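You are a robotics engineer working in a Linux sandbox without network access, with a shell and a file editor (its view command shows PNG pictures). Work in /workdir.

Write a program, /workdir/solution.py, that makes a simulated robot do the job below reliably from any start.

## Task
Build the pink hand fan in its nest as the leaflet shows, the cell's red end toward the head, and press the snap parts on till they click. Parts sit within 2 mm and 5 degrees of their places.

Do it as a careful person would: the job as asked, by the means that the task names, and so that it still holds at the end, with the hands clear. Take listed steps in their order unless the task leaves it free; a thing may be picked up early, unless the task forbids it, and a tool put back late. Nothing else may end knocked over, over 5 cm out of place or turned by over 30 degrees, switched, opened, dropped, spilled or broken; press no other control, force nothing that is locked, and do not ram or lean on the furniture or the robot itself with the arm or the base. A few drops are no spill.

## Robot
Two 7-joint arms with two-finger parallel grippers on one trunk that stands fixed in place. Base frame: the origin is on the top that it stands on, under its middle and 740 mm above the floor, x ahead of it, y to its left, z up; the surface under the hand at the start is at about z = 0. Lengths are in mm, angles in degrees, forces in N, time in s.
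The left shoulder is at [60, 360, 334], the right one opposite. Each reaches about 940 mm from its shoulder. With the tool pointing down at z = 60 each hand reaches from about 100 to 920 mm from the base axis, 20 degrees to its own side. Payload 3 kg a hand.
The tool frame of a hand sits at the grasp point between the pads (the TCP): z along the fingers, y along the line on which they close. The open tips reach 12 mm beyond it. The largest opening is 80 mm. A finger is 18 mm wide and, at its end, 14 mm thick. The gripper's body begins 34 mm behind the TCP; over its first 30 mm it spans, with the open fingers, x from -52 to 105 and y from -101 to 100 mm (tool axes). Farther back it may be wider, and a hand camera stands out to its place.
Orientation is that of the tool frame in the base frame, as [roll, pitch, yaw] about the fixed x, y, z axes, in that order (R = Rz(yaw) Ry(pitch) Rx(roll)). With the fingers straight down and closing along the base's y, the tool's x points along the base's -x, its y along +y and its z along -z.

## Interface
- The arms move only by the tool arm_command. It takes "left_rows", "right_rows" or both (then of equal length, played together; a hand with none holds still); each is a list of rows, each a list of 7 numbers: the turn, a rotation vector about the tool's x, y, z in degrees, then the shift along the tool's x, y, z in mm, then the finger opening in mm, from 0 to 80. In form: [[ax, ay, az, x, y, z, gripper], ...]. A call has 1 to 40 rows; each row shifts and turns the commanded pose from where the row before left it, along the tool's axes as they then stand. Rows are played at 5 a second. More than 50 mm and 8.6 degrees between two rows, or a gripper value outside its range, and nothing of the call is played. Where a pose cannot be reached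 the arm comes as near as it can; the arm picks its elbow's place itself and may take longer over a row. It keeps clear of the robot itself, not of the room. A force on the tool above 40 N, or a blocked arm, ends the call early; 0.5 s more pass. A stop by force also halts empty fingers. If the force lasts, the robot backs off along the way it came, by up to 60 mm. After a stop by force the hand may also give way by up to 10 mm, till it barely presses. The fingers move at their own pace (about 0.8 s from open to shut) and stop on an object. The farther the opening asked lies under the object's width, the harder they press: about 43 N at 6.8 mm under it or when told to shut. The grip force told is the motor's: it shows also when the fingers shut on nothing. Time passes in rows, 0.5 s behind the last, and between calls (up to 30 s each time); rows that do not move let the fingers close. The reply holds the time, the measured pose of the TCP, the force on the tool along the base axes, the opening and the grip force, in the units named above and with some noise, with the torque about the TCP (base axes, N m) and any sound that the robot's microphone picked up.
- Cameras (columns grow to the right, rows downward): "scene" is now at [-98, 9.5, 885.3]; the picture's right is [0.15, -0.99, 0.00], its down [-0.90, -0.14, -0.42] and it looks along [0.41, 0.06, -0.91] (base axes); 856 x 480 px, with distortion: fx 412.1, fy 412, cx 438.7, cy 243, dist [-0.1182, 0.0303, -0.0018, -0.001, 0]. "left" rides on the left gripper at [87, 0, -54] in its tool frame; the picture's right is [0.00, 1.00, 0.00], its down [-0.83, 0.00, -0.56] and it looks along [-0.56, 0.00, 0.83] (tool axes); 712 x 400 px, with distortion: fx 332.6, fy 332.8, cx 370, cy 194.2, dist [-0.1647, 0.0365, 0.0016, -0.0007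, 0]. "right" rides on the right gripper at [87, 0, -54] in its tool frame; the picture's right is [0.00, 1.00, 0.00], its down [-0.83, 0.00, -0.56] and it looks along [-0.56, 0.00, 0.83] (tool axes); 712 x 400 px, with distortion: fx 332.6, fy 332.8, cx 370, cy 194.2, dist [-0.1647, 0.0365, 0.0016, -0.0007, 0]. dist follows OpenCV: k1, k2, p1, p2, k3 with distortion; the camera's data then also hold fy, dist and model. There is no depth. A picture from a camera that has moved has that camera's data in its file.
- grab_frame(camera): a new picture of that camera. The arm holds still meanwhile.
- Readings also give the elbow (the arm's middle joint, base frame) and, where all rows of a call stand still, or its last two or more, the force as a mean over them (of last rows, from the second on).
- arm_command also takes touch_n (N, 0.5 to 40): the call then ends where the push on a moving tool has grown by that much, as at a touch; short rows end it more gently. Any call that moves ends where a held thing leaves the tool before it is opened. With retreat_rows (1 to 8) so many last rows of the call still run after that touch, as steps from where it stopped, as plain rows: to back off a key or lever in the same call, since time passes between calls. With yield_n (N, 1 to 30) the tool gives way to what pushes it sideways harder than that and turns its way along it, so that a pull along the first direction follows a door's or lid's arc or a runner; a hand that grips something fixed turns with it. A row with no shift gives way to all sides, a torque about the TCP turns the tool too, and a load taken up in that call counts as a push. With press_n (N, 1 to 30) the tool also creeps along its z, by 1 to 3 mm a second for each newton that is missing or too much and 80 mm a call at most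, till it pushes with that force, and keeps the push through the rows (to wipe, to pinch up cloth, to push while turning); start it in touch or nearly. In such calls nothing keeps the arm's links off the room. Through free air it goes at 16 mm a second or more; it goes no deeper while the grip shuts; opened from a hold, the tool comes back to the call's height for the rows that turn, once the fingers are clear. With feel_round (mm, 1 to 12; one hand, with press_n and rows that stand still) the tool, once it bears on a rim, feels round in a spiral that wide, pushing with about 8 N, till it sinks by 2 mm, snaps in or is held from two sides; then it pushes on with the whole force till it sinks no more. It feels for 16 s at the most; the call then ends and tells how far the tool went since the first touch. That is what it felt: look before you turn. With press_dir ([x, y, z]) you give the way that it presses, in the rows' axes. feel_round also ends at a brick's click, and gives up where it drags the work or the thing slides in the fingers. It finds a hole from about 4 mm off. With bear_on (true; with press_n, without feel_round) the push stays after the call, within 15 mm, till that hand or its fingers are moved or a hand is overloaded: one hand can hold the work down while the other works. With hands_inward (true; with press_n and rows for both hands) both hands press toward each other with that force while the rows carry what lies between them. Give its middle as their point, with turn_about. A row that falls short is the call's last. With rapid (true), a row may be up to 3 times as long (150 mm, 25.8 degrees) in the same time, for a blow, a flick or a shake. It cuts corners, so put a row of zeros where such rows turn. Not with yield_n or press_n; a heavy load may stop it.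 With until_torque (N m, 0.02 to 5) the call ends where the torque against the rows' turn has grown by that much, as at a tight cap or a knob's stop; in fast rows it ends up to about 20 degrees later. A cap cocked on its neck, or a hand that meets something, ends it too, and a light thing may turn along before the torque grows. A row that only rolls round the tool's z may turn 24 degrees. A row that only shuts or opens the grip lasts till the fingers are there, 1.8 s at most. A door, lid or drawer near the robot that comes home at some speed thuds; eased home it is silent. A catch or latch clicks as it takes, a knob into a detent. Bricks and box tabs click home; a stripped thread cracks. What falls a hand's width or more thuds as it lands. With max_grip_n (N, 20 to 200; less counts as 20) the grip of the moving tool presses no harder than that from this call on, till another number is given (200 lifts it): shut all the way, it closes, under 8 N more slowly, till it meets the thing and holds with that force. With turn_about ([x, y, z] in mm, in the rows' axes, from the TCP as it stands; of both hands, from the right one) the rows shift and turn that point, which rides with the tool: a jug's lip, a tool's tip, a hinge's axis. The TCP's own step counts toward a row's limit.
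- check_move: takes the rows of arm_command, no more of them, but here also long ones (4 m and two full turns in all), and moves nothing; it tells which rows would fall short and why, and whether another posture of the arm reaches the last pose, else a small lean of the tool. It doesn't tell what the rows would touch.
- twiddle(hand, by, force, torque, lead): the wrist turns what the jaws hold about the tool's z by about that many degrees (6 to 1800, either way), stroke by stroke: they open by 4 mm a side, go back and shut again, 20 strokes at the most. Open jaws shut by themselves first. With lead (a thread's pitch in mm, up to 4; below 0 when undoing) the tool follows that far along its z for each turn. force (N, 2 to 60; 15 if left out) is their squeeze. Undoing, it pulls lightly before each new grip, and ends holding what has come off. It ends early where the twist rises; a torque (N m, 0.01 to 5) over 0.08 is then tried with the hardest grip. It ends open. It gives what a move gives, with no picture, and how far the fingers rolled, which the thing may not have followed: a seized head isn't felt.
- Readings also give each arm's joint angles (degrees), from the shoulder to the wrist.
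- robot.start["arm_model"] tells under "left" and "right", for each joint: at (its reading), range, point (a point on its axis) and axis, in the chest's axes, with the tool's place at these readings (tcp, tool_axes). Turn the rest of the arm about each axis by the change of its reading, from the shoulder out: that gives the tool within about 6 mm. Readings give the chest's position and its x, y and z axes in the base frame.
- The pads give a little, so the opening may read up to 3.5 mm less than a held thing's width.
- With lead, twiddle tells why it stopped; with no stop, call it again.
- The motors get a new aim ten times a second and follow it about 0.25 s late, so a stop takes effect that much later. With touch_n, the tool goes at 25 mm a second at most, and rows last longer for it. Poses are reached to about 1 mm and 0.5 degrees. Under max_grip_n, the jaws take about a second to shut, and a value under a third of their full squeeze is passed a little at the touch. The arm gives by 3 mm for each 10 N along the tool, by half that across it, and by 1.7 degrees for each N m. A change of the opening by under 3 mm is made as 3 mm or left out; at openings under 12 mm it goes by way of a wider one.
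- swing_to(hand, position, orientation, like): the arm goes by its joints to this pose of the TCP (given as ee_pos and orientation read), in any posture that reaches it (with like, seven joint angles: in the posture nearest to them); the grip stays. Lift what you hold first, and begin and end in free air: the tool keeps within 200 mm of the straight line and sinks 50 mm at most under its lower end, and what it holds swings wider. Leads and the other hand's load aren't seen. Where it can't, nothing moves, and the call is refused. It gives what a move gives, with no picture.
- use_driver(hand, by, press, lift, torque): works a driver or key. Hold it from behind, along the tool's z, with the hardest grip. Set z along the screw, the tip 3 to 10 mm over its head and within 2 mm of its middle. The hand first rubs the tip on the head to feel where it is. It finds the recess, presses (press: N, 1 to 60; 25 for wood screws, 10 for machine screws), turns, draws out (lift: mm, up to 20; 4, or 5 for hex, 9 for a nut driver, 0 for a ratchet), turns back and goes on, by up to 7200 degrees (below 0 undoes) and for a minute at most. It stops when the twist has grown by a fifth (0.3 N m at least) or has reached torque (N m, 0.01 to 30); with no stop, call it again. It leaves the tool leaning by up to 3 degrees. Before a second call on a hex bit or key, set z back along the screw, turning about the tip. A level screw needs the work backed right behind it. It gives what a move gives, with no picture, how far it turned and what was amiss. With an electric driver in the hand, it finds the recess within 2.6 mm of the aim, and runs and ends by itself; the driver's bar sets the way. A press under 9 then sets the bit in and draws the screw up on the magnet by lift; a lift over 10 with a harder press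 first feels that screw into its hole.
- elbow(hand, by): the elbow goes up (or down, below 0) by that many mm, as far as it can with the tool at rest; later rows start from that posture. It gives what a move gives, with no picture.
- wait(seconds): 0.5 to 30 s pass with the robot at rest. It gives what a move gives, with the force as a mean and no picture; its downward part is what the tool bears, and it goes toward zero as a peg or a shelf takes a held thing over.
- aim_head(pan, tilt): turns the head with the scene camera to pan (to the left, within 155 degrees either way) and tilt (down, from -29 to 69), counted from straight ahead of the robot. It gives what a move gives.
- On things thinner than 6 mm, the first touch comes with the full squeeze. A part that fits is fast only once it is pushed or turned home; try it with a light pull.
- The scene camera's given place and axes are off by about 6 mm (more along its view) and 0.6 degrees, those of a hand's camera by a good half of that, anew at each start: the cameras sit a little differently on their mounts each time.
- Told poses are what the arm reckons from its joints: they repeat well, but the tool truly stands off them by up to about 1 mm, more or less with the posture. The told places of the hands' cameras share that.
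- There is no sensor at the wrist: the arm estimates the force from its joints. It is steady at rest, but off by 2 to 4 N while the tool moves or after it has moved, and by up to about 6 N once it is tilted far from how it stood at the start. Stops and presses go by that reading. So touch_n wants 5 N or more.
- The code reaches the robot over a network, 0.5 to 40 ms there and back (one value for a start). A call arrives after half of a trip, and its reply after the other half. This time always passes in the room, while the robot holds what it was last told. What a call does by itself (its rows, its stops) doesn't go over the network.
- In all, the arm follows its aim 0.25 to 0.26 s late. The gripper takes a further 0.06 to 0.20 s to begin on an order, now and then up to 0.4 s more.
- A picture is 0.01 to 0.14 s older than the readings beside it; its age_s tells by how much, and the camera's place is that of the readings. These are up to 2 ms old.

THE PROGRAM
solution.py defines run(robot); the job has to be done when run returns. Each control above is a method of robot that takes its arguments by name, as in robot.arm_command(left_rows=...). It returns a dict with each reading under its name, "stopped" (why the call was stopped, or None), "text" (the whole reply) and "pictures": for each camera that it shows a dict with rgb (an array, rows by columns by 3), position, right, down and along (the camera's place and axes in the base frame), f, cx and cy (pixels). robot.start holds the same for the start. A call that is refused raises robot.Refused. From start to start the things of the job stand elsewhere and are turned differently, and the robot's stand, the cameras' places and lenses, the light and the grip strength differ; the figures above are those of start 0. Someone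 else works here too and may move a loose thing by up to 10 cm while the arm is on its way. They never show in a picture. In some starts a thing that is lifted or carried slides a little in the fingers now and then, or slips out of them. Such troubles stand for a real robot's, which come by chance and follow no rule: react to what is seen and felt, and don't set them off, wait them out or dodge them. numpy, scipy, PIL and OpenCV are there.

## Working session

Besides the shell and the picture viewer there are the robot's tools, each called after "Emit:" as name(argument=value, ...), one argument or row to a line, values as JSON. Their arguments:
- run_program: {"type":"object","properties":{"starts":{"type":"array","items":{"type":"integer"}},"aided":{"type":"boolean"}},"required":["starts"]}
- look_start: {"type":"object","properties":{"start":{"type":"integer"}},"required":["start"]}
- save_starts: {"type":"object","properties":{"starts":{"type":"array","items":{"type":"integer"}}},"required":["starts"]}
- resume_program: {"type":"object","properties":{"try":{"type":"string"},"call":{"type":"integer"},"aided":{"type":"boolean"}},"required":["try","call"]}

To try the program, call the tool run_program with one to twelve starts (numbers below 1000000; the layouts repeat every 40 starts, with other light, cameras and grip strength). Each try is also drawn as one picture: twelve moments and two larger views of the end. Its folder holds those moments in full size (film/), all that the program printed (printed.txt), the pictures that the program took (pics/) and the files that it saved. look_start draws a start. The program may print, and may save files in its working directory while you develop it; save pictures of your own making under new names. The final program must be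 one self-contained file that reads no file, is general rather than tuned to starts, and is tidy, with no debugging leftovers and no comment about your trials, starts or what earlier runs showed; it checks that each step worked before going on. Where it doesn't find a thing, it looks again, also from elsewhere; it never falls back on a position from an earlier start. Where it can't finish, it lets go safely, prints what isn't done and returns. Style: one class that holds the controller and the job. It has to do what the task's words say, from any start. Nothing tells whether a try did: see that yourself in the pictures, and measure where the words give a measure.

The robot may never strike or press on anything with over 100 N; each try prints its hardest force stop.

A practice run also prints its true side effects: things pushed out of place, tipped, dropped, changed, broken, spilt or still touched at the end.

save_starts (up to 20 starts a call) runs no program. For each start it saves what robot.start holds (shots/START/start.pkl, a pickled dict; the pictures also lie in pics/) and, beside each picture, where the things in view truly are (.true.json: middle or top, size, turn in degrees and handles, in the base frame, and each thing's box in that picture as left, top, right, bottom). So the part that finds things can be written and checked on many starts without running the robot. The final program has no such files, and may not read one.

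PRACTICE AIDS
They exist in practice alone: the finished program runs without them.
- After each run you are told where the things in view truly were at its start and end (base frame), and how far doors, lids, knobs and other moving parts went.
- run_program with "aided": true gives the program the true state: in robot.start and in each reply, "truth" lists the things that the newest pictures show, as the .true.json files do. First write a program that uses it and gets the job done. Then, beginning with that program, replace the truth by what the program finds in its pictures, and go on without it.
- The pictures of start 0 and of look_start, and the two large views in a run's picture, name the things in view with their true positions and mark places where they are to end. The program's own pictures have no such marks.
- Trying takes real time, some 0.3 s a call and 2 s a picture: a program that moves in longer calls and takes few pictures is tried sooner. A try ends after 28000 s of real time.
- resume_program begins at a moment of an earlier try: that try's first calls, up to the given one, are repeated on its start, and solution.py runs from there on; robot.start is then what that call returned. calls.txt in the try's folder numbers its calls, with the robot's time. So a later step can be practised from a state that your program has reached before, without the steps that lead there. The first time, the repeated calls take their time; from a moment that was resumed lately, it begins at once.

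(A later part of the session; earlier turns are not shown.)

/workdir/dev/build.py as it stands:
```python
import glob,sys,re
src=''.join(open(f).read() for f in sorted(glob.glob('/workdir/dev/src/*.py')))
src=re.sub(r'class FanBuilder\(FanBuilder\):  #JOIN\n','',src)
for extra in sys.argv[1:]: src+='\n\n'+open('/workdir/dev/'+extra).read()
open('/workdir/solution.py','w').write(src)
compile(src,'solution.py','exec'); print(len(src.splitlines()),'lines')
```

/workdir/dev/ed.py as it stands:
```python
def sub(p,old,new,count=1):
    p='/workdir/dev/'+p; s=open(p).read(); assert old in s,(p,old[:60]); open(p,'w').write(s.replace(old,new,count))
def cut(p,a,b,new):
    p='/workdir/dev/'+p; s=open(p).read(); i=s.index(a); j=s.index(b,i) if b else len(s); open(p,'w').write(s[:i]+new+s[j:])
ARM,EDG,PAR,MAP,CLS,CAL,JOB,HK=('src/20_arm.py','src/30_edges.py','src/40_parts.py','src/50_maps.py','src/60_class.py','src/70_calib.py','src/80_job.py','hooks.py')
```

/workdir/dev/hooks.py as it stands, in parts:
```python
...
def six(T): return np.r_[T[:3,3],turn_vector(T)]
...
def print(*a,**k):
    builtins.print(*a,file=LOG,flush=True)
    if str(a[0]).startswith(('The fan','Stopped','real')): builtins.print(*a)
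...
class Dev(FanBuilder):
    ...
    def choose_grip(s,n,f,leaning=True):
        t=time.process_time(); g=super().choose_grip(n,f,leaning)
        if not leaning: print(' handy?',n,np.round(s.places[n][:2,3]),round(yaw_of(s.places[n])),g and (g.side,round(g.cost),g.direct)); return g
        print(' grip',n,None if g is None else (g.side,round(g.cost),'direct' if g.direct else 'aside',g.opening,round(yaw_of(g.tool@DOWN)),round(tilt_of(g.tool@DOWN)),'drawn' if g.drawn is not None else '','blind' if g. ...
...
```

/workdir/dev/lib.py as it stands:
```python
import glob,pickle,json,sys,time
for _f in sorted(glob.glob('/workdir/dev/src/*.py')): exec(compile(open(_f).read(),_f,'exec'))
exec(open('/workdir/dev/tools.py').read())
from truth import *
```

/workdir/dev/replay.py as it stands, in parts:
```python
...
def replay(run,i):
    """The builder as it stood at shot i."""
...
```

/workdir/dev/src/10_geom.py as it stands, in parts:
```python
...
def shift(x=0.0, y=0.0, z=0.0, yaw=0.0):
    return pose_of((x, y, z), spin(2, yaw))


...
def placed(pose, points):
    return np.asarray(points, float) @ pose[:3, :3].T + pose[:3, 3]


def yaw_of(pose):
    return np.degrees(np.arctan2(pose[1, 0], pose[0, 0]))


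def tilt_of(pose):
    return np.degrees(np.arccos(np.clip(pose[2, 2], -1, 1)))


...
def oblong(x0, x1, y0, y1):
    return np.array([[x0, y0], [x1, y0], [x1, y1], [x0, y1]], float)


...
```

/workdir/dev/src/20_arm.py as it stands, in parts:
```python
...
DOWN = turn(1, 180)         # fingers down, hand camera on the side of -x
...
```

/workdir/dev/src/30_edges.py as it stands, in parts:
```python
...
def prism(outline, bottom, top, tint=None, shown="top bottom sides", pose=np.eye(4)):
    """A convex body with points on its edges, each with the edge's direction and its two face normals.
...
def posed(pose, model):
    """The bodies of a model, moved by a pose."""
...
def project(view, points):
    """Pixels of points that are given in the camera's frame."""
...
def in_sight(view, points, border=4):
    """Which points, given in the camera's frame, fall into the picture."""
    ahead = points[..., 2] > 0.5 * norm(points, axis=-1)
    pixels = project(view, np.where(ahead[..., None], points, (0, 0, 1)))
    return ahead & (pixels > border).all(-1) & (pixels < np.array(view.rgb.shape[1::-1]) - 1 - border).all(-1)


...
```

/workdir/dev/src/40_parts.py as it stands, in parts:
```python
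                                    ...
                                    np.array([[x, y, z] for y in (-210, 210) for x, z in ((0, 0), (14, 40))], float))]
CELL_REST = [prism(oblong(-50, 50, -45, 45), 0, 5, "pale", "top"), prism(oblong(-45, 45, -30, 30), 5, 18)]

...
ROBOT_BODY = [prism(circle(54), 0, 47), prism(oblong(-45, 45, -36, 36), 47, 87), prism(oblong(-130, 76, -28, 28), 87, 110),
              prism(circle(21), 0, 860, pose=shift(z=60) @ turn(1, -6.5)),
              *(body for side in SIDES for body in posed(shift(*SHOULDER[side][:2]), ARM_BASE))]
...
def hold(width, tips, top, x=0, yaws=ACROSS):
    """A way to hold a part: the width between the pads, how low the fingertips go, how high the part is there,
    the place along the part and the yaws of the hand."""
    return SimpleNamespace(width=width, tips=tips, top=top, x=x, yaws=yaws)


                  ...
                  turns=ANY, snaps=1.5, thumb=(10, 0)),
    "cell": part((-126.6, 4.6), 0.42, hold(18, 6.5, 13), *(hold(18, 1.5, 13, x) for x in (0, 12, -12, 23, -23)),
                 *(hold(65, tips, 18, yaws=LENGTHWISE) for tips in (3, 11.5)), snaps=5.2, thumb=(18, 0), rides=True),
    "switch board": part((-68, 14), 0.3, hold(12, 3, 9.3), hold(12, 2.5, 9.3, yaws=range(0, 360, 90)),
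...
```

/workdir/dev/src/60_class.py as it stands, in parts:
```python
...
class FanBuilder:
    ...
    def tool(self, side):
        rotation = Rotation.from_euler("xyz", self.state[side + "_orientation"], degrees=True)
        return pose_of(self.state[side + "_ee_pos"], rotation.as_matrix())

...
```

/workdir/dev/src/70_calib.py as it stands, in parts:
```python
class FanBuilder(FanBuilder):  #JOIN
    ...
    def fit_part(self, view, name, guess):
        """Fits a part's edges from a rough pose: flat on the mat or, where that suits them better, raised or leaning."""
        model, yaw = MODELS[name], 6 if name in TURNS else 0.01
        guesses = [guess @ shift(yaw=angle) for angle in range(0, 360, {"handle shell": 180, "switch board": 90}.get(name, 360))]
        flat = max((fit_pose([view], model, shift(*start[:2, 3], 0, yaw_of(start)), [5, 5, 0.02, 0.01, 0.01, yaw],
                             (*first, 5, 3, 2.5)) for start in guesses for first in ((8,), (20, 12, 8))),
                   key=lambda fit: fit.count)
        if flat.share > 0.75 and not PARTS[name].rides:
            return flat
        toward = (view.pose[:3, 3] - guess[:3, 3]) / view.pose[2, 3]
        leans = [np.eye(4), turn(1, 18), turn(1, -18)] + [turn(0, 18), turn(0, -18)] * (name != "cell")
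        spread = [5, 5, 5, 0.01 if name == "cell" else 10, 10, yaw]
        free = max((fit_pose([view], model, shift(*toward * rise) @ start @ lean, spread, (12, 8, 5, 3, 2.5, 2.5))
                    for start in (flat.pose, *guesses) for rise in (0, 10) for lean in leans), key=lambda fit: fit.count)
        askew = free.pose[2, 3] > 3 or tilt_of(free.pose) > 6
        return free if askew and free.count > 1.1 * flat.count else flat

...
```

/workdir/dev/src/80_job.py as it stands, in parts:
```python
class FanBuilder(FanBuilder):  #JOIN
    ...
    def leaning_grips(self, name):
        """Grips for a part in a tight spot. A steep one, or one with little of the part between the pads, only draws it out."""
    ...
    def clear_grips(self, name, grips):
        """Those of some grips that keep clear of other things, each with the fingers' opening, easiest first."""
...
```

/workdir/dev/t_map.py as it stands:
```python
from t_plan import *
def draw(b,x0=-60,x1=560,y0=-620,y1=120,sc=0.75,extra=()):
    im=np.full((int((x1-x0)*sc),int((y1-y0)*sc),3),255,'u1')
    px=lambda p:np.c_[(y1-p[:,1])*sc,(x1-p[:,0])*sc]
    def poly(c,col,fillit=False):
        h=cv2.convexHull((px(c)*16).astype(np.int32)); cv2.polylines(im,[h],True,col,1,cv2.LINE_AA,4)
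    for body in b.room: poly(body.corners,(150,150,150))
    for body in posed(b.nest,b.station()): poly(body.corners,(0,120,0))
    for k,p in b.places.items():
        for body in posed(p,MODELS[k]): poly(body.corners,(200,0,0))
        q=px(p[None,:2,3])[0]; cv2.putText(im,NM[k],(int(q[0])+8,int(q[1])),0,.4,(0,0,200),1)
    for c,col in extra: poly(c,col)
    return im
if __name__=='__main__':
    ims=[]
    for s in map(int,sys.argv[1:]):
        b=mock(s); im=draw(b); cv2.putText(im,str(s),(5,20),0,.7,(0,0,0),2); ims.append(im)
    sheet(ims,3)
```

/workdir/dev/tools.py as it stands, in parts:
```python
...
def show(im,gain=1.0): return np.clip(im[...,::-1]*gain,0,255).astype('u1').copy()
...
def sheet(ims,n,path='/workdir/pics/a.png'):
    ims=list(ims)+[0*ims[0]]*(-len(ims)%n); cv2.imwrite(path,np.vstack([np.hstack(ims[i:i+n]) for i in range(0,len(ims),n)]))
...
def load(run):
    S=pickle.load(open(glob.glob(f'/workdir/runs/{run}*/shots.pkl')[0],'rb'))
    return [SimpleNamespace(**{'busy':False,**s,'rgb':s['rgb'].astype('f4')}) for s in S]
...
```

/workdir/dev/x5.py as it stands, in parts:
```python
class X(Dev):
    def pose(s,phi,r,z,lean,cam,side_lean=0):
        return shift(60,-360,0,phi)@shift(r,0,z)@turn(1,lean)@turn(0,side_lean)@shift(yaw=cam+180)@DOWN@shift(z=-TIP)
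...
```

View /workdir/pics/a.png

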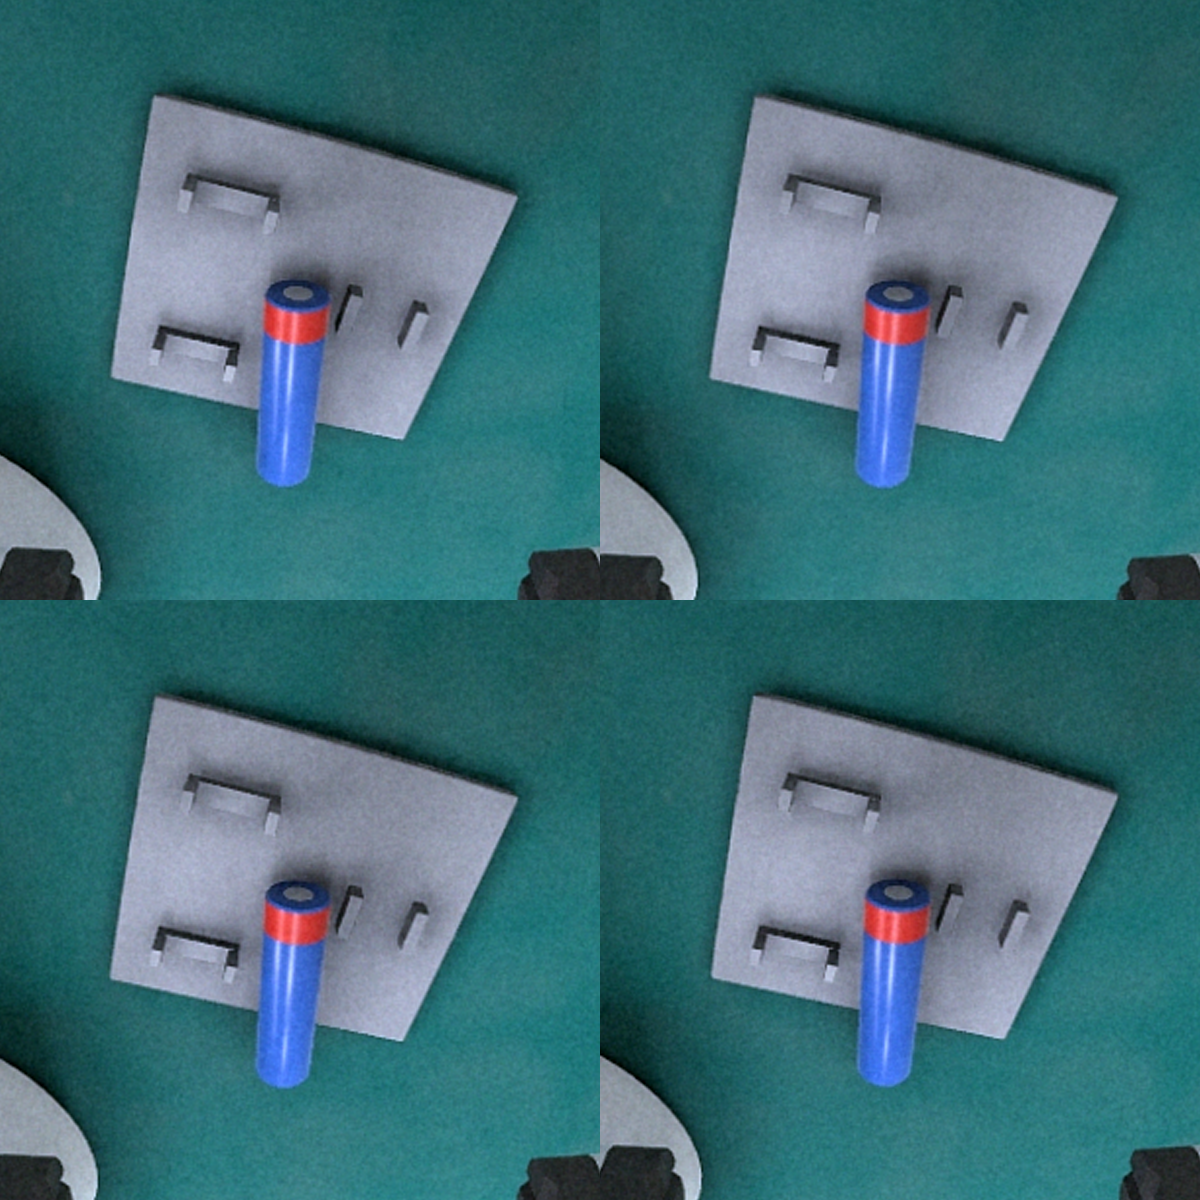

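```bash
cd /workdir/dev; python - <<'E'
from ed import *
cut(PAR,'CELL_REST = [','\n\n\nFOOT','''# The rest's saddles and ribs are entered for both ways in which its plate may lie.
CELL_REST = [prism(oblong(-50, 50, -45, 45), 0, 5, "pale", "top"),
             *(prism(oblong(x0, x1, y0, y1), 5, 18, pose=shift(yaw=yaw)) for yaw in (0, 180) for x0, x1, y0, y1 in
               ((14, 40, 20, 27), (14, 40, -27, -20), (18, 22, -7, 7), (38, 42, -7, 7)))]''')
sub(PAR,'*(hold(18, 1.5, 13, x) for x in (0, 12, -12, 23, -23)),','\n                 *(hold(18, tips, 13, x) for tips in (1.5, 6.5) for x in (0, 12, -12, 23, -23)),')
sub(PAR,'hold(18, 6.5, 13), \n','hold(18, 6.5, 13),\n')
E
cat >> tools.py <<'E'
def wire(im,v,b,col,M):
    c=b.corners; n=len(c)//2
    for i in range(n):
        for p,q in ((c[i],c[(i+1)%n]),(c[n+i],c[n+(i+1)%n]))+(((c[i],c[n+i]),) if n<6 else ()):
            pts=placed(inv(v.pose),np.linspace(p,q,20)); ok=in_sight(v,pts,-200)
            if ok.sum()>1: cv2.polylines(im,[(project(v,pts[ok])@M[:,:2].T+M[:,2]).astype(np.int32)],False,col,1)
def crop(v,P,half,size,gain=1.2,bodies=()):
    p=placed(inv(v.pose),P); c=project(v,p); sc=size/(2*half*v.focal[0]/p[2])*(1 if v.camera=='scene' else -1)
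    M=np.array([[sc,0,size/2-sc*c[0]],[0,sc,size/2-sc*c[1]]]); im=cv2.warpAffine(show(v.rgb,gain),M,(size,size),flags=cv2.INTER_CUBIC)
    for b in bodies: wire(im,v,b,(0,255,255),M)
    return im
E
cat > t.py <<'E'
from replay import *
S=load('025_start113'); v=S[12]
ims=[crop(v,v.places['cell rest'][:3,3],70,600,bodies=posed(v.places['cell rest'],CELL_REST))]
for r in ('024_start55','024_start56','024_start62','024_start63','025_start114'):
  for w in load(r):
    if w.camera!='scene' and 'cell rest' in w.places and len(ims)<2:
        p=placed(inv(w.pose),w.places['cell rest'][:3,3])
        if in_sight(w,p,90) and norm(p)<230: ims.append(crop(w,w.places['cell rest'][:3,3],70,600,bodies=posed(w.places['cell rest'],CELL_REST)))
sheet(ims,2)
E
python t.py; cat replay.py
```

```text
from t_map import *
def replay(run,i):
    """The builder as it stood at shot i."""
    S=load(run); s=int(run.split('start')[1])%40; d=pickle.load(open(f'/workdir/shots/{s}/start.pkl','rb')); b=FanBuilder(SimpleNamespace(start=d))
    i%=len(S); v=S[i]
    for side in SIDES: b.state[side+'_joint angles']=PARKED; b.nest_for[side]=v.nest
    if hasattr(v,'flat'):
        b.room=v.room; b.leaflet=v.leaflet; b.nest_for=v.nest_for; b.flat=np.unpackbits(v.flat)[:np.prod(MAP_SHAPE)].reshape(MAP_SHAPE)>0; b.nest=v.nest; b.places=dict(v.places); b.built=list(v.built); b.fan=v.fan
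        unknown=cv2.morphologyEx((~b.flat).astype(np.uint8),cv2.MORPH_OPEN,np.ones((5,5))); b.clutter=CELL*cv2.distanceTransform(1-unknown,cv2.DIST_L2,5)
        return b,S
    for k,u in enumerate(S[:i+1]):
        if u.tag=='nest' or u.held: continue
        w=S[min(k+1,i)]; b.nest=w.nest; b.places=dict(w.places); b.built=list(w.built); b.fan=w.fan
        if u.camera=='scene': b.find_room(u); b.flat=footprints()
        b.carve(u)
    b.places=dict(v.places); b.built=list(v.built); b.fan=v.fan
    return b,S
def around(b,p,r=200,sc=1.5):
    im=draw(b,p[0]-r,p[0]+r,p[1]-r,p[1]+r,sc); g=np.indices(im.shape[:2]).transpose(1,2,0)/sc
    row,col=map_cells(np.dstack([p[0]+r-g[...,0],p[1]+r-g[...,1]])); im[b.clutter[row,col]==0]//=2; return im
def why(b,name,n=8):
    G=list(b.plain_grips(name))+list(b.leaning_grips(name)); print(len(G),'grips')
    for g in sorted(G,key=lambda g:g.odd)[:n]:
        hand=np.r_[HAND_BALLS,finger_balls(g.width+9)]; P=placed(g.tool,hand[:,:3]); gap=b.gaps(P,hand[:,3],b.obstacles(name)); t=P[:,2]-hand[:,3]+10*(hand[:,2]>-20)
        print(round(g.odd),g.width,g.tool[:3,3],g.tool[:3,2],round(gap.min(),1),hand[gap.argmin()],round(t.min(),1),[round(min(999,b.posture_for(side,[g.tool@shift(z=-HOVER),g.tool],b.obstacles(),hand)[1])) for side in SIDES])
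```

View /workdir/pics/a.png

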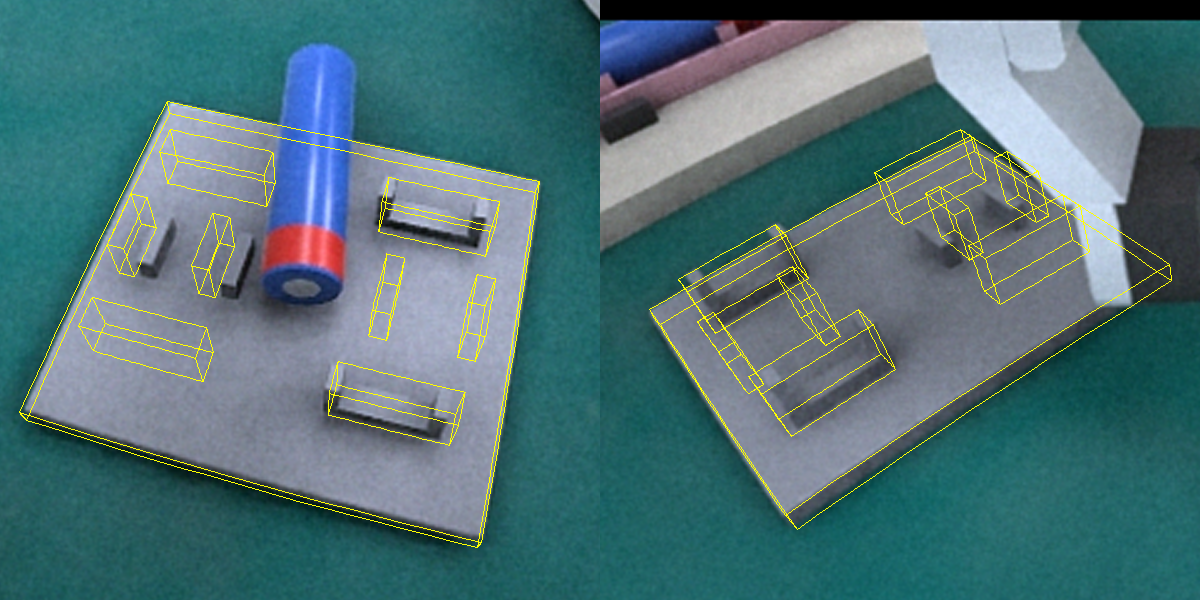

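```bash
cd /workdir/dev; python - <<'E'
from ed import *
cut(PAR,'CELL_REST = [','\n\n\nFOOT','''CELL_REST = [prism(oblong(-50, 50, -45, 45), 0, 5, "pale", "top"),
             *(prism(oblong(x - 13, x + 13, y - half, y + half), 5, 18) for x in (25, -25)
               for y, half in ((23.5, 3.5), (0, 7), (-23.5, 3.5)))]''')
E
grep -n -B1 -A4 "^CELL_REST" src/40_parts.py; grep -n -A4 '"cell": part' src/40_parts.py
cat > t.py <<'E'
from replay import *
b,S=replay('025_start113',13); b.room=ROBOT_BODY+b.room[len(ROBOT_BODY)-1:]
print(six(b.places['cell'])); t=time.time(); g=b.choose_grip('cell',False); print(time.time()-t)
print(g and (g.side,g.cost,g.direct,g.blind,g.drawn is not None,yaw_of(g.tool@DOWN),tilt_of(g.tool@DOWN),placed(inv(b.places['cell']),g.tool[:3,3]),g.opening,g.posture))
for g in b.clear_grips('cell',b.leaning_grips('cell'))[:8]: print(round(g.cost),g.blind,g.drawn is not None,six(inv(b.places['cell'])@g.tool@DOWN),g.opening)
E
python t.py; python t_plan.py 14 33; ./tl 025 113 "===== cell" 60 150 | grep -v "^  route\|^ handy" | head -50
```

```text
81-# The rest's saddles and ribs are entered for both ways in which its plate may lie.
82:CELL_REST = [prism(oblong(-50, 50, -45, 45), 0, 5, "pale", "top"),
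83-             *(prism(oblong(x - 13, x + 13, y - half, y + half), 5, 18) for x in (25, -25)
84-               for y, half in ((23.5, 3.5), (0, 7), (-23.5, 3.5)))]
85-
86-
130:    "cell": part((-126.6, 4.6), 0.42, hold(18, 6.5, 13),
131-                 *(hold(18, tips, 13, x) for tips in (1.5, 6.5) for x in (0, 12, -12, 23, -23)),
132-                 *(hold(65, tips, 18, yaws=LENGTHWISE) for tips in (3, 11.5)), snaps=5.2, thumb=(18, 0), rides=True),
133-    "switch board": part((-68, 14), 0.3, hold(12, 3, 9.3), hold(12, 2.5, 9.3, yaws=range(0, 360, 90)),
134-                         hold(6, 10.5, 18.8, yaws=ANY), rides=True),
[ 210.12 -266.18    3.12    0.33   -0.35   86.23]
1.403290033340454
('left', np.float64(324.31577827068065), False, np.False_, False, np.float64(-3.765220452915886), np.float64(21.999999999999996), array([ 0.11, -4.57, 25.81]), 80, array([68.25, 42.49,  2.25, 94.34, 22.94, 54.65, 51.  ]))
247 False False [  0.11  -4.57  25.81  17.6  -16.91  88.71] 80
247 False False [  0.11  -4.57  25.81  16.92  17.6  -88.88] 80
257 False False [  0.11  -6.64  17.59  25.53  26.2  -87.4 ] 74
257 False False [  0.11  -6.64  17.59  26.18 -25.51  87.15] 74
259 False False [  0.11  -4.57  25.81  17.6  -16.91  88.71] 74
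259 False False [  0.11  -4.57  25.81  16.92  17.6  -88.88] 74
271 False False [  0.11  -8.16  17.42  32.54  33.19 -85.74] 80
294 False False [  0.11  -9.07  17.11  37.19  37.84 -84.4 ] 80
14 lr [board up:r89] motor:lA483,t12 10
33 lr [cell up:l252] board:r261,t0 9
===== cell 257 352.0
 grip cell None 1.4
 fit cell [ 210.2  -265.71    3.18] 86 tilt 1 1.0 108
 grip cell None 0.8
 fit cell [ 210.14 -267.99    0.  ] 86 tilt 0 0.86 93
 grip cell None 1.2
 fit cell [ 210.2  -265.92    3.15] 86 tilt 1 0.94 101
 grip cell None 0.8
Stopped: the cell was not found or can't be reached. Not fitted: cell, switch board, handle shell, push button.
real 467 cpu 70
```

```bash
cd /workdir/dev; python - <<'E'
from ed import *
sub(CAL,'askew = free.pose[2, 3] > 3 or','askew = free.pose[2, 3] > 2 or')
E
(python t_fit.py "cell$" 025  > /tmp/p1 2>&1 & python t_fit.py "cell$" 024 022 > /tmp/p2 2>&1; wait); cat /tmp/p1 /tmp/p2 | grep -E "NOT|<<<" | cut -c1-150; cat /tmp/p1 /tmp/p2 | wc -l; cd ..; python dev/build.py hooks.py
```

```text
025_start113 37 cell z 14.0 tilt 79 0 err [ 0.1 -2.1 -2.4] 1 0.94 102 0.4s <<<<
022_start42 14 cell z 19.0 tilt 0 4 err [-0.3 -1.8 -2.5] 0 0.85 94 0.4s <<<<
022_start52 13 cell NOT FOUND [117.0, -248.0, 9.0] []
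104
1628 lines
```

Emit:
run_program(
  starts=[126,140,150,153,159,127,134,137,145,155,157,158],
  aided=true,
)

```text
start 126: the program ran to its end; ended at 664 s after 509 calls; force stops 1, the hardest at 47 N; side effects: none; picture: runs/026_start126/film.png
truly, at the start (base frame, mm): fan back shell middle [244.0, 68.0, 10.0], turned -63.0 degrees; small fan motor middle [97.0, -104.0, 13.0], turned -176.0 degrees; switch board middle [286.0, -319.0, 10.0], turned 119.0 degrees; motor clamp ring middle [391.0, -281.0, 5.0], turned 158.0 degrees; six-bladed rotor middle [322.0, -397.0, 7.0], turned -91.0 degrees; front guard middle [345.0, 330.0, 16.0], turned 65.0 degrees; guard badge middle [536.0, -385.0, 5.0], turned -79.0 degrees; handle shell middle [284.0, 209.0, 9.0], turned -89.0 degrees; push button middle [89.0, -238.0, 5.0], turned 168.0 degrees; hand fan leaflet middle [550.0, -62.0, 133.0], turned -89.0 degrees; unfinished fan middle [331.0, -563.0, 34.0], turned -93.0 degrees; unfinished fan middle [416.0, -647.0, 34.0], turned -87.0 degrees; unfinished fan middle [416.0, -728.0, 34.0], turned -92.0 degrees; unfinished fan middle [241.0, -649.0, 34.0], turned -85.0 degrees; unfinished fan middle [241.0, -722.0, 34.0], turned -94.0 degrees; cell rest middle [238.0, -235.0, 9.0], turned -90.0 degrees
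truly, at the end (base frame, mm): fan back shell middle [304.0, -71.0, 20.0], turned -90.0 degrees; switch board middle [291.0, -71.0, 34.0], turned -91.0 degrees; motor clamp ring middle [364.0, -71.0, 24.0], turned 166.0 degrees; six-bladed rotor middle [364.0, -71.0, 37.0], turned 92.0 degrees; front guard middle [364.0, -71.0, 40.0], turned 28.0 degrees; guard badge middle [364.0, -71.0, 53.0], turned -110.0 degrees; handle shell middle [255.0, -71.0, 29.0], turned -90.0 degrees; push button middle [295.0, -71.0, 43.0], turned -70.0 degrees
The fan is built.
real 726 cpu 101

start 140: the program ran to its end; ended at 618 s after 466 calls; force stops 0; side effects: none; picture: runs/026_start140/film.png
truly, at the start (base frame, mm): fan back shell middle [319.0, 152.0, 10.0], turned -94.0 degrees; small fan motor middle [118.0, -174.0, 13.0], turned -112.0 degrees; switch board middle [345.0, -116.0, 10.0], turned 83.0 degrees; motor clamp ring middle [380.0, -180.0, 5.0], turned 97.0 degrees; six-bladed rotor middle [335.0, -390.0, 7.0], turned 110.0 degrees; front guard middle [380.0, 350.0, 16.0], turned -14.0 degrees; guard badge middle [519.0, -299.0, 5.0], turned 118.0 degrees; rechargeable cell middle [385.0, -249.0, 9.0], turned -27.0 degrees; handle shell middle [189.0, 291.0, 9.0], turned 180.0 degrees; push button middle [152.0, -297.0, 5.0], turned -110.0 degrees; hand fan leaflet middle [577.0, -20.0, 133.0], turned -90.0 degrees; unfinished fan middle [331.0, -513.0, 34.0], turned -93.0 degrees; cell rest middle [238.0, -185.0, 9.0], turned -90.0 degrees; unfinished fan middle [416.0, -597.0, 34.0], turned -87.0 degrees; unfinished fan middle [241.0, -599.0, 34.0], turned -85.0 degrees; unfinished fan middle [416.0, -678.0, 34.0],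 turned -92.0 degrees
truly, at the end (base frame, mm): fan back shell middle [304.0, -21.0, 20.0], turned -90.0 degrees; six-bladed rotor middle [363.0, -21.0, 37.0], turned 149.0 degrees; front guard middle [364.0, -21.0, 40.0], turned -54.0 degrees; guard badge middle [364.0, -21.0, 53.0], turned 38.0 degrees; handle shell middle [255.0, -21.0, 29.0], turned -90.0 degrees; push button middle [152.0, -297.0, 5.0], turned -110.0 degrees
Stopped: the push button was not found or can't be reached. Not fitted: push button.
real 689 cpu 91

start 150: the program ran to its end; ended at 646 s after 468 calls; force stops 0; side effects: none; picture: runs/026_start150/film.png
truly, at the start (base frame, mm): fan back shell middle [313.0, 295.0, 10.0], turned -90.0 degrees; switch board middle [267.0, -243.0, 10.0], turned -28.0 degrees; motor clamp ring middle [367.0, -191.0, 5.0], turned 55.0 degrees; six-bladed rotor middle [219.0, -269.0, 7.0], turned -67.0 degrees; front guard middle [320.0, 547.0, 16.0], turned 104.0 degrees; guard badge middle [154.0, 39.0, 5.0], turned -160.0 degrees; rechargeable cell middle [453.0, 3.0, 9.0], turned 148.0 degrees; handle shell middle [290.0, 402.0, 9.0], turned -75.0 degrees; push button middle [431.0, -67.0, 5.0], turned -94.0 degrees; hand fan leaflet middle [617.0, 89.0, 133.0], turned -88.0 degrees; unfinished fan middle [381.0, -363.0, 34.0], turned -93.0 degrees; cell rest middle [288.0, -35.0, 9.0], turned -90.0 degrees; unfinished fan middle [466.0, -448.0, 34.0], turned -87.0 degrees
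truly, at the end (base frame, mm): fan back shell middle [354.0, 130.0, 20.0], turned -90.0 degrees; six-bladed rotor middle [414.0, 130.0, 37.0], turned -30.0 degrees; front guard middle [414.0, 130.0, 40.0], turned 24.0 degrees; guard badge middle [414.0, 130.0, 53.0], turned 40.0 degrees; rechargeable cell middle [288.0, 130.0, 25.0], turned -90.0 degrees; handle shell middle [305.0, 130.0, 29.0], turned -90.0 degrees; push button middle [346.0, 130.0, 43.0], turned -74.0 degrees
The fan is built.
real 709 cpu 101

start 153: the program ran to its end; ended at 525 s after 435 calls; force stops 1, the hardest at 40 N; side effects: none; picture: runs/026_start153/film.png
truly, at the start (base frame, mm): fan back shell middle [122.0, 91.0, 10.0], turned -2.0 degrees; small fan motor middle [278.0, 46.0, 13.0], turned -86.0 degrees; switch board middle [322.0, -434.0, 10.0], turned -174.0 degrees; motor clamp ring middle [396.0, -232.0, 5.0], turned 19.0 degrees; six-bladed rotor middle [528.0, -384.0, 7.0], turned -106.0 degrees; front guard middle [404.0, 88.0, 16.0], turned -87.0 degrees; guard badge middle [477.0, -231.0, 5.0], turned -108.0 degrees; rechargeable cell middle [210.0, -264.0, 14.0], turned -5.0 degrees; handle shell middle [309.0, 168.0, 9.0], turned -9.0 degrees; push button middle [378.0, -311.0, 5.0], turned -58.0 degrees; hand fan leaflet middle [627.0, -70.0, 133.0], turned -90.0 degrees; unfinished fan middle [381.0, -563.0, 34.0], turned -93.0 degrees; unfinished fan middle [466.0, -647.0, 34.0], turned -87.0 degrees; unfinished fan middle [291.0, -649.0, 34.0], turned -85.0 degrees; unfinished fan middle [466.0, -728.0, 34.0], turned -92.0 degrees; unfinished fan middle [291.0, -722.0, 34.0], turned -94.0 degrees
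truly, at the end (base frame, mm): fan back shell middle [354.0, -69.0, 20.0], turned -90.0 degrees; six-bladed rotor middle [414.0, -69.0, 37.0], turned -30.0 degrees; front guard middle [414.0, -69.0, 40.0], turned -126.0 degrees; guard badge middle [414.0, -69.0, 53.0], turned -166.0 degrees; rechargeable cell middle [288.0, -70.0, 24.0], turned -89.0 degrees; handle shell middle [305.0, -70.0, 29.0], turned -90.0 degrees; push button middle [345.0, -69.0, 43.0], turned 2.0 degrees
The fan is built.
real 606 cpu 74

start 159: the program ran to its end; ended at 782 s after 567 calls; force stops 0; side effects: none; picture: runs/026_start159/film.png
truly, at the start (base frame, mm): fan back shell middle [345.0, 166.0, 10.0], turned 61.0 degrees; small fan motor middle [104.0, -165.0, 13.0], turned 103.0 degrees; switch board middle [223.0, -266.0, 10.0], turned 60.0 degrees; motor clamp ring middle [440.0, -322.0, 5.0], turned -118.0 degrees; six-bladed rotor middle [321.0, -325.0, 7.0], turned -176.0 degrees; front guard middle [298.0, 348.0, 16.0], turned -36.0 degrees; guard badge middle [13.0, -206.0, 5.0], turned 162.0 degrees; rechargeable cell middle [345.0, -208.0, 9.0], turned 133.0 degrees; handle shell middle [59.0, 130.0, 9.0], turned 61.0 degrees; push button middle [139.0, 15.0, 5.0], turned 139.0 degrees; hand fan leaflet middle [577.0, -20.0, 133.0], turned -90.0 degrees; unfinished fan middle [416.0, -597.0, 34.0], turned -87.0 degrees; unfinished fan middle [331.0, -513.0, 34.0], turned -93.0 degrees; unfinished fan middle [416.0, -678.0, 34.0], turned -92.0 degrees; unfinished fan middle [241.0, -599.0, 34.0], turned -85.0 degrees; unfinished fan middle [241.0, -672.0, 34.0], turned -94.0 degrees
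truly, at the end (base frame, mm): fan back shell middle [304.0, -20.0, 20.0], turned -90.0 degrees; six-bladed rotor middle [364.0, -20.0, 37.0], turned -149.0 degrees; front guard middle [364.0, -20.0, 40.0], turned -135.0 degrees; guard badge middle [364.0, -20.0, 53.0], turned -89.0 degrees; rechargeable cell middle [238.0, -20.0, 24.0], turned -90.0 degrees; handle shell middle [255.0, -20.0, 29.0], turned -90.0 degrees; push button middle [296.0, -20.0, 43.0], turned 79.0 degrees
The fan is built.
real 812 cpu 145

start 127: the program ran to its end; ended at 605 s after 476 calls; force stops 0; side effects: none; picture: runs/026_start127/film.png
truly, at the start (base frame, mm): fan back shell middle [371.0, 79.0, 10.0], turned -98.0 degrees; small fan motor middle [441.0, -237.0, 13.0], turned 75.0 degrees; switch board middle [269.0, -375.0, 10.0], turned 133.0 degrees; motor clamp ring middle [404.0, -169.0, 5.0], turned -153.0 degrees; six-bladed rotor middle [363.0, -359.0, 7.0], turned 86.0 degrees; front guard middle [422.0, 219.0, 16.0], turned 175.0 degrees; guard badge middle [309.0, -456.0, 5.0], turned -163.0 degrees; rechargeable cell middle [422.0, -70.0, 19.0], turned 23.0 degrees; handle shell middle [140.0, 211.0, 9.0], turned 100.0 degrees; push button middle [478.0, -175.0, 5.0], turned -63.0 degrees; hand fan leaflet middle [623.0, -60.0, 133.0], turned -90.0 degrees; unfinished fan middle [381.0, -563.0, 34.0], turned -93.0 degrees; unfinished fan middle [466.0, -647.0, 34.0], turned -87.0 degrees; unfinished fan middle [291.0, -649.0, 34.0], turned -85.0 degrees; unfinished fan middle [466.0, -728.0, 34.0], turned -92.0 degrees; unfinished fan middle [291.0, -722.0, 34.0], turned -94.0 degrees
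truly, at the end (base frame, mm): fan back shell middle [354.0, -70.0, 20.0], turned -90.0 degrees; motor clamp ring middle [414.0, -70.0, 24.0], turned 126.0 degrees; six-bladed rotor middle [414.0, -70.0, 37.0], turned 150.0 degrees; front guard middle [414.0, -70.0, 40.0], turned 135.0 degrees; guard badge middle [414.0, -70.0, 53.0], turned 56.0 degrees; rechargeable cell middle [288.0, -70.0, 24.0], turned -90.0 degrees; handle shell middle [305.0, -70.0, 29.0], turned -90.0 degrees; push button middle [346.0, -70.0, 43.0], turned -68.0 degrees
The fan is built.
real 688 cpu 89

start 134: the program ran to its end; ended at 383 s after 244 calls; force stops 0; side effects: none; picture: runs/026_start134/film.png
truly, at the start (base frame, mm): fan back shell middle [373.0, 150.0, 10.0], turned -90.0 degrees; small fan motor middle [165.0, -224.0, 13.0], turned -13.0 degrees; switch board middle [392.0, -140.0, 20.0], turned 140.0 degrees; motor clamp ring middle [389.0, -141.0, 5.0], turned -117.0 degrees; six-bladed rotor middle [541.0, -281.0, 7.0], turned -175.0 degrees; front guard middle [447.0, 413.0, 16.0], turned -136.0 degrees; guard badge middle [307.0, -354.0, 5.0], turned 10.0 degrees; rechargeable cell middle [304.0, -91.0, 12.0], turned -13.0 degrees; handle shell middle [175.0, 218.0, 9.0], turned -121.0 degrees; push button middle [130.0, -93.0, 5.0], turned -148.0 degrees; hand fan leaflet middle [609.0, 53.0, 133.0], turned -86.0 degrees; unfinished fan middle [381.0, -463.0, 34.0], turned -93.0 degrees; unfinished fan middle [466.0, -547.0, 34.0], turned -87.0 degrees; unfinished fan middle [466.0, -628.0, 34.0], turned -92.0 degrees; unfinished fan middle [291.0, -549.0, 34.0], turned -85.0 degrees; unfinished fan middle [291.0, -622.0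, 34.0], turned -94.0 degrees
truly, at the end (base frame, mm): fan back shell middle [354.0, 30.0, 20.0], turned -90.0 degrees; small fan motor middle [414.0, 30.0, 25.0], turned 84.0 degrees; switch board middle [393.0, -144.0, 20.0], turned 137.0 degrees; motor clamp ring middle [389.0, -141.0, 5.0], turned -117.0 degrees; six-bladed rotor middle [541.0, -281.0, 7.0], turned -175.0 degrees; front guard middle [447.0, 413.0, 16.0], turned -136.0 degrees; guard badge middle [307.0, -354.0, 5.0], turned 10.0 degrees; rechargeable cell middle [188.0, -146.0, 9.0], turned -45.0 degrees; handle shell middle [175.0, 218.0, 9.0], turned -121.0 degrees; push button middle [130.0, -93.0, 5.0], turned -148.0 degrees
Stopped: the clamp ring was not found or can't be reached. Not fitted: clamp ring, rotor, front guard, badge, cell, switch board, handle shell, push button.
real 435 cpu 76

start 137: the program ran to its end; ended at 598 s after 486 calls; force stops 1, the hardest at 40 N; side effects: none; picture: runs/026_start137/film.png
truly, at the start (base frame, mm): fan back shell middle [227.0, 223.0, 10.0], turned -76.0 degrees; small fan motor middle [59.0, -153.0, 13.0], turned -37.0 degrees; switch board middle [165.0, 26.0, 16.0], turned 167.0 degrees; motor clamp ring middle [379.0, -70.0, 5.0], turned -111.0 degrees; six-bladed rotor middle [322.0, -209.0, 7.0], turned -51.0 degrees; front guard middle [487.0, 422.0, 16.0], turned 112.0 degrees; guard badge middle [56.0, -237.0, 5.0], turned -179.0 degrees; rechargeable cell middle [312.0, 78.0, 19.0], turned -74.0 degrees; handle shell middle [307.0, 403.0, 9.0], turned -171.0 degrees; push button middle [408.0, -338.0, 5.0], turned 129.0 degrees; hand fan leaflet middle [557.0, 77.0, 133.0], turned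 -88.0 degrees; unfinished fan middle [331.0, -413.0, 34.0], turned -93.0 degrees; unfinished fan middle [416.0, -498.0, 34.0], turned -87.0 degrees; cell rest middle [238.0, -85.0, 9.0], turned -90.0 degrees
truly, at the end (base frame, mm): fan back shell middle [303.0, 80.0, 20.0], turned -90.0 degrees; switch board middle [291.0, 80.0, 34.0], turned -91.0 degrees; six-bladed rotor middle [363.0, 79.0, 37.0], turned -29.0 degrees; front guard middle [363.0, 80.0, 40.0], turned 52.0 degrees; guard badge middle [363.0, 80.0, 53.0], turned -71.0 degrees; rechargeable cell middle [237.0, 80.0, 25.0], turned -90.0 degrees; handle shell middle [254.0, 80.0, 29.0], turned -90.0 degrees; push button middle [295.0, 80.0, 43.0], turned -135.0 degrees
The fan is built.
real 657 cpu 80

start 145: the program ran to its end; ended at 535 s after 427 calls; force stops 0; side effects: none; picture: runs/026_start145/film.png
truly, at the start (base frame, mm): fan back shell middle [358.0, 191.0, 10.0], turned -86.0 degrees; small fan motor middle [130.0, -263.0, 13.0], turned -141.0 degrees; switch board middle [208.0, 170.0, 10.0], turned -58.0 degrees; motor clamp ring middle [563.0, -244.0, 5.0], turned 42.0 degrees; six-bladed rotor middle [146.0, -56.0, 7.0], turned -12.0 degrees; front guard middle [522.0, 414.0, 16.0], turned -87.0 degrees; guard badge middle [307.0, -348.0, 5.0], turned 127.0 degrees; rechargeable cell middle [327.0, -66.0, 9.0], turned 109.0 degrees; handle shell middle [287.0, 329.0, 9.0], turned -87.0 degrees; push button middle [404.0, -271.0, 5.0], turned -164.0 degrees; hand fan leaflet middle [600.0, 45.0, 133.0], turned -93.0 degrees; cell rest middle [288.0, -135.0, 9.0], turned -90.0 degrees
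truly, at the end (base frame, mm): fan back shell middle [354.0, 30.0, 20.0], turned -90.0 degrees; switch board middle [342.0, 30.0, 34.0], turned -90.0 degrees; six-bladed rotor middle [414.0, 29.0, 37.0], turned 150.0 degrees; front guard middle [414.0, 29.0, 40.0], turned -103.0 degrees; guard badge middle [414.0, 29.0, 53.0], turned 146.0 degrees; rechargeable cell middle [288.0, 29.0, 25.0], turned -90.0 degrees; handle shell middle [305.0, 30.0, 29.0], turned -90.0 degrees; push button middle [346.0, 30.0, 43.0], turned -124.0 degrees
The fan is built.
real 602 cpu 68

start 155: the program ran to its end; ended at 541 s after 415 calls; force stops 0; side effects: none; picture: runs/026_start155/film.png
truly, at the start (base frame, mm): fan back shell middle [350.0, 201.0, 10.0], turned -99.0 degrees; small fan motor middle [353.0, -401.0, 13.0], turned -113.0 degrees; switch board middle [201.0, -73.0, 10.0], turned 159.0 degrees; motor clamp ring middle [168.0, -136.0, 5.0], turned -37.0 degrees; six-bladed rotor middle [439.0, -252.0, 7.0], turned -67.0 degrees; front guard middle [328.0, 412.0, 16.0], turned -16.0 degrees; guard badge middle [349.0, -337.0, 5.0], turned 83.0 degrees; rechargeable cell middle [404.0, -209.0, 9.0], turned 169.0 degrees; handle shell middle [144.0, 154.0, 9.0], turned -144.0 degrees; push button middle [183.0, 30.0, 5.0], turned -44.0 degrees; hand fan leaflet middle [593.0, 39.0, 133.0], turned -89.0 degrees; unfinished fan middle [381.0, -463.0, 34.0], turned -93.0 degrees; unfinished fan middle [466.0, -547.0, 34.0], turned -87.0 degrees; cell rest middle [303.0, -136.0, 9.0], turned -91.0 degrees; unfinished fan middle [291.0, -549.0, 34.0], turned -85.0 degrees; unfinished fan middle [466.0, -628.0, 34.0], turned -92.0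 degrees
truly, at the end (base frame, mm): fan back shell middle [354.0, 30.0, 20.0], turned -90.0 degrees; switch board middle [342.0, 30.0, 34.0], turned -90.0 degrees; six-bladed rotor middle [414.0, 30.0, 37.0], turned -29.0 degrees; front guard middle [414.0, 30.0, 40.0], turned -95.0 degrees; guard badge middle [414.0, 30.0, 53.0], turned 143.0 degrees; rechargeable cell middle [288.0, 30.0, 24.0], turned -90.0 degrees; handle shell middle [305.0, 30.0, 29.0], turned -90.0 degrees; push button middle [346.0, 30.0, 43.0], turned 109.0 degrees
The fan is built.
real 618 cpu 79

start 157: the program ran to its end; ended at 639 s after 479 calls; force stops 0; side effects: none; picture: runs/026_start157/film.png
truly, at the start (base frame, mm): fan back shell middle [379.0, 201.0, 10.0], turned -98.0 degrees; small fan motor middle [382.0, -161.0, 13.0], turned -162.0 degrees; switch board middle [382.0, -359.0, 10.0], turned -110.0 degrees; motor clamp ring middle [174.0, -332.0, 5.0], turned 118.0 degrees; six-bladed rotor middle [558.0, -292.0, 7.0], turned -104.0 degrees; front guard middle [503.0, 417.0, 16.0], turned 38.0 degrees; guard badge middle [463.0, -190.0, 5.0], turned 81.0 degrees; rechargeable cell middle [358.0, -249.0, 9.0], turned -9.0 degrees; handle shell middle [206.0, 297.0, 9.0], turned -177.0 degrees; push button middle [436.0, -102.0, 5.0], turned -142.0 degrees; hand fan leaflet middle [620.0, 24.0, 133.0], turned -90.0 degrees; unfinished fan middle [381.0, -463.0, 34.0], turned -93.0 degrees; unfinished fan middle [466.0, -547.0, 34.0], turned -87.0 degrees; cell rest middle [288.0, -135.0, 9.0], turned -90.0 degrees; unfinished fan middle [291.0, -549.0, 34.0], turned -85.0 degrees; unfinished fan middle [466.0, -628.0, 34.0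], turned -92.0 degrees
truly, at the end (base frame, mm): fan back shell middle [354.0, 30.0, 20.0], turned -90.0 degrees; six-bladed rotor middle [414.0, 31.0, 37.0], turned -147.0 degrees; front guard middle [414.0, 30.0, 40.0], turned 38.0 degrees; guard badge middle [414.0, 30.0, 53.0], turned 80.0 degrees; rechargeable cell middle [288.0, 30.0, 24.0], turned -90.0 degrees; handle shell middle [305.0, 30.0, 29.0], turned -90.0 degrees; push button middle [346.0, 30.0, 43.0], turned -102.0 degrees
The fan is built.
real 710 cpu 88

start 158: the program ran to its end; ended at 545 s after 434 calls; force stops 0; side effects: none; picture: runs/026_start158/film.png
truly, at the start (base frame, mm): fan back shell middle [355.0, 163.0, 10.0], turned 103.0 degrees; small fan motor middle [203.0, -199.0, 13.0], turned 156.0 degrees; switch board middle [264.0, -143.0, 10.0], turned -100.0 degrees; motor clamp ring middle [260.0, -328.0, 5.0], turned -120.0 degrees; six-bladed rotor middle [368.0, -355.0, 7.0], turned 131.0 degrees; front guard middle [486.0, 397.0, 16.0], turned 175.0 degrees; guard badge middle [177.0, 103.0, 5.0], turned -90.0 degrees; rechargeable cell middle [411.0, -108.0, 9.0], turned 64.0 degrees; handle shell middle [281.0, 334.0, 9.0], turned 7.0 degrees; push button middle [476.0, -184.0, 5.0], turned 92.0 degrees; hand fan leaflet middle [620.0, 22.0, 133.0], turned -90.0 degrees; cell rest middle [339.0, -145.0, 9.0], turned -74.0 degrees; unfinished fan middle [381.0, -463.0, 34.0], turned -93.0 degrees; unfinished fan middle [466.0, -547.0, 34.0], turned -87.0 degrees
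truly, at the end (base frame, mm): fan back shell middle [352.0, 30.0, 20.0], turned -90.0 degrees; switch board middle [342.0, 31.0, 34.0], turned -90.0 degrees; six-bladed rotor middle [412.0, 30.0, 37.0], turned 151.0 degrees; front guard middle [412.0, 30.0, 40.0], turned 175.0 degrees; guard badge middle [412.0, 30.0, 53.0], turned -170.0 degrees; rechargeable cell middle [286.0, 30.0, 24.0], turned 90.0 degrees; handle shell middle [304.0, 30.0, 29.0], turned -90.0 degrees; push button middle [346.0, 31.0, 43.0], turned 75.0 degrees
The fan is built.
real 629 cpu 80
```

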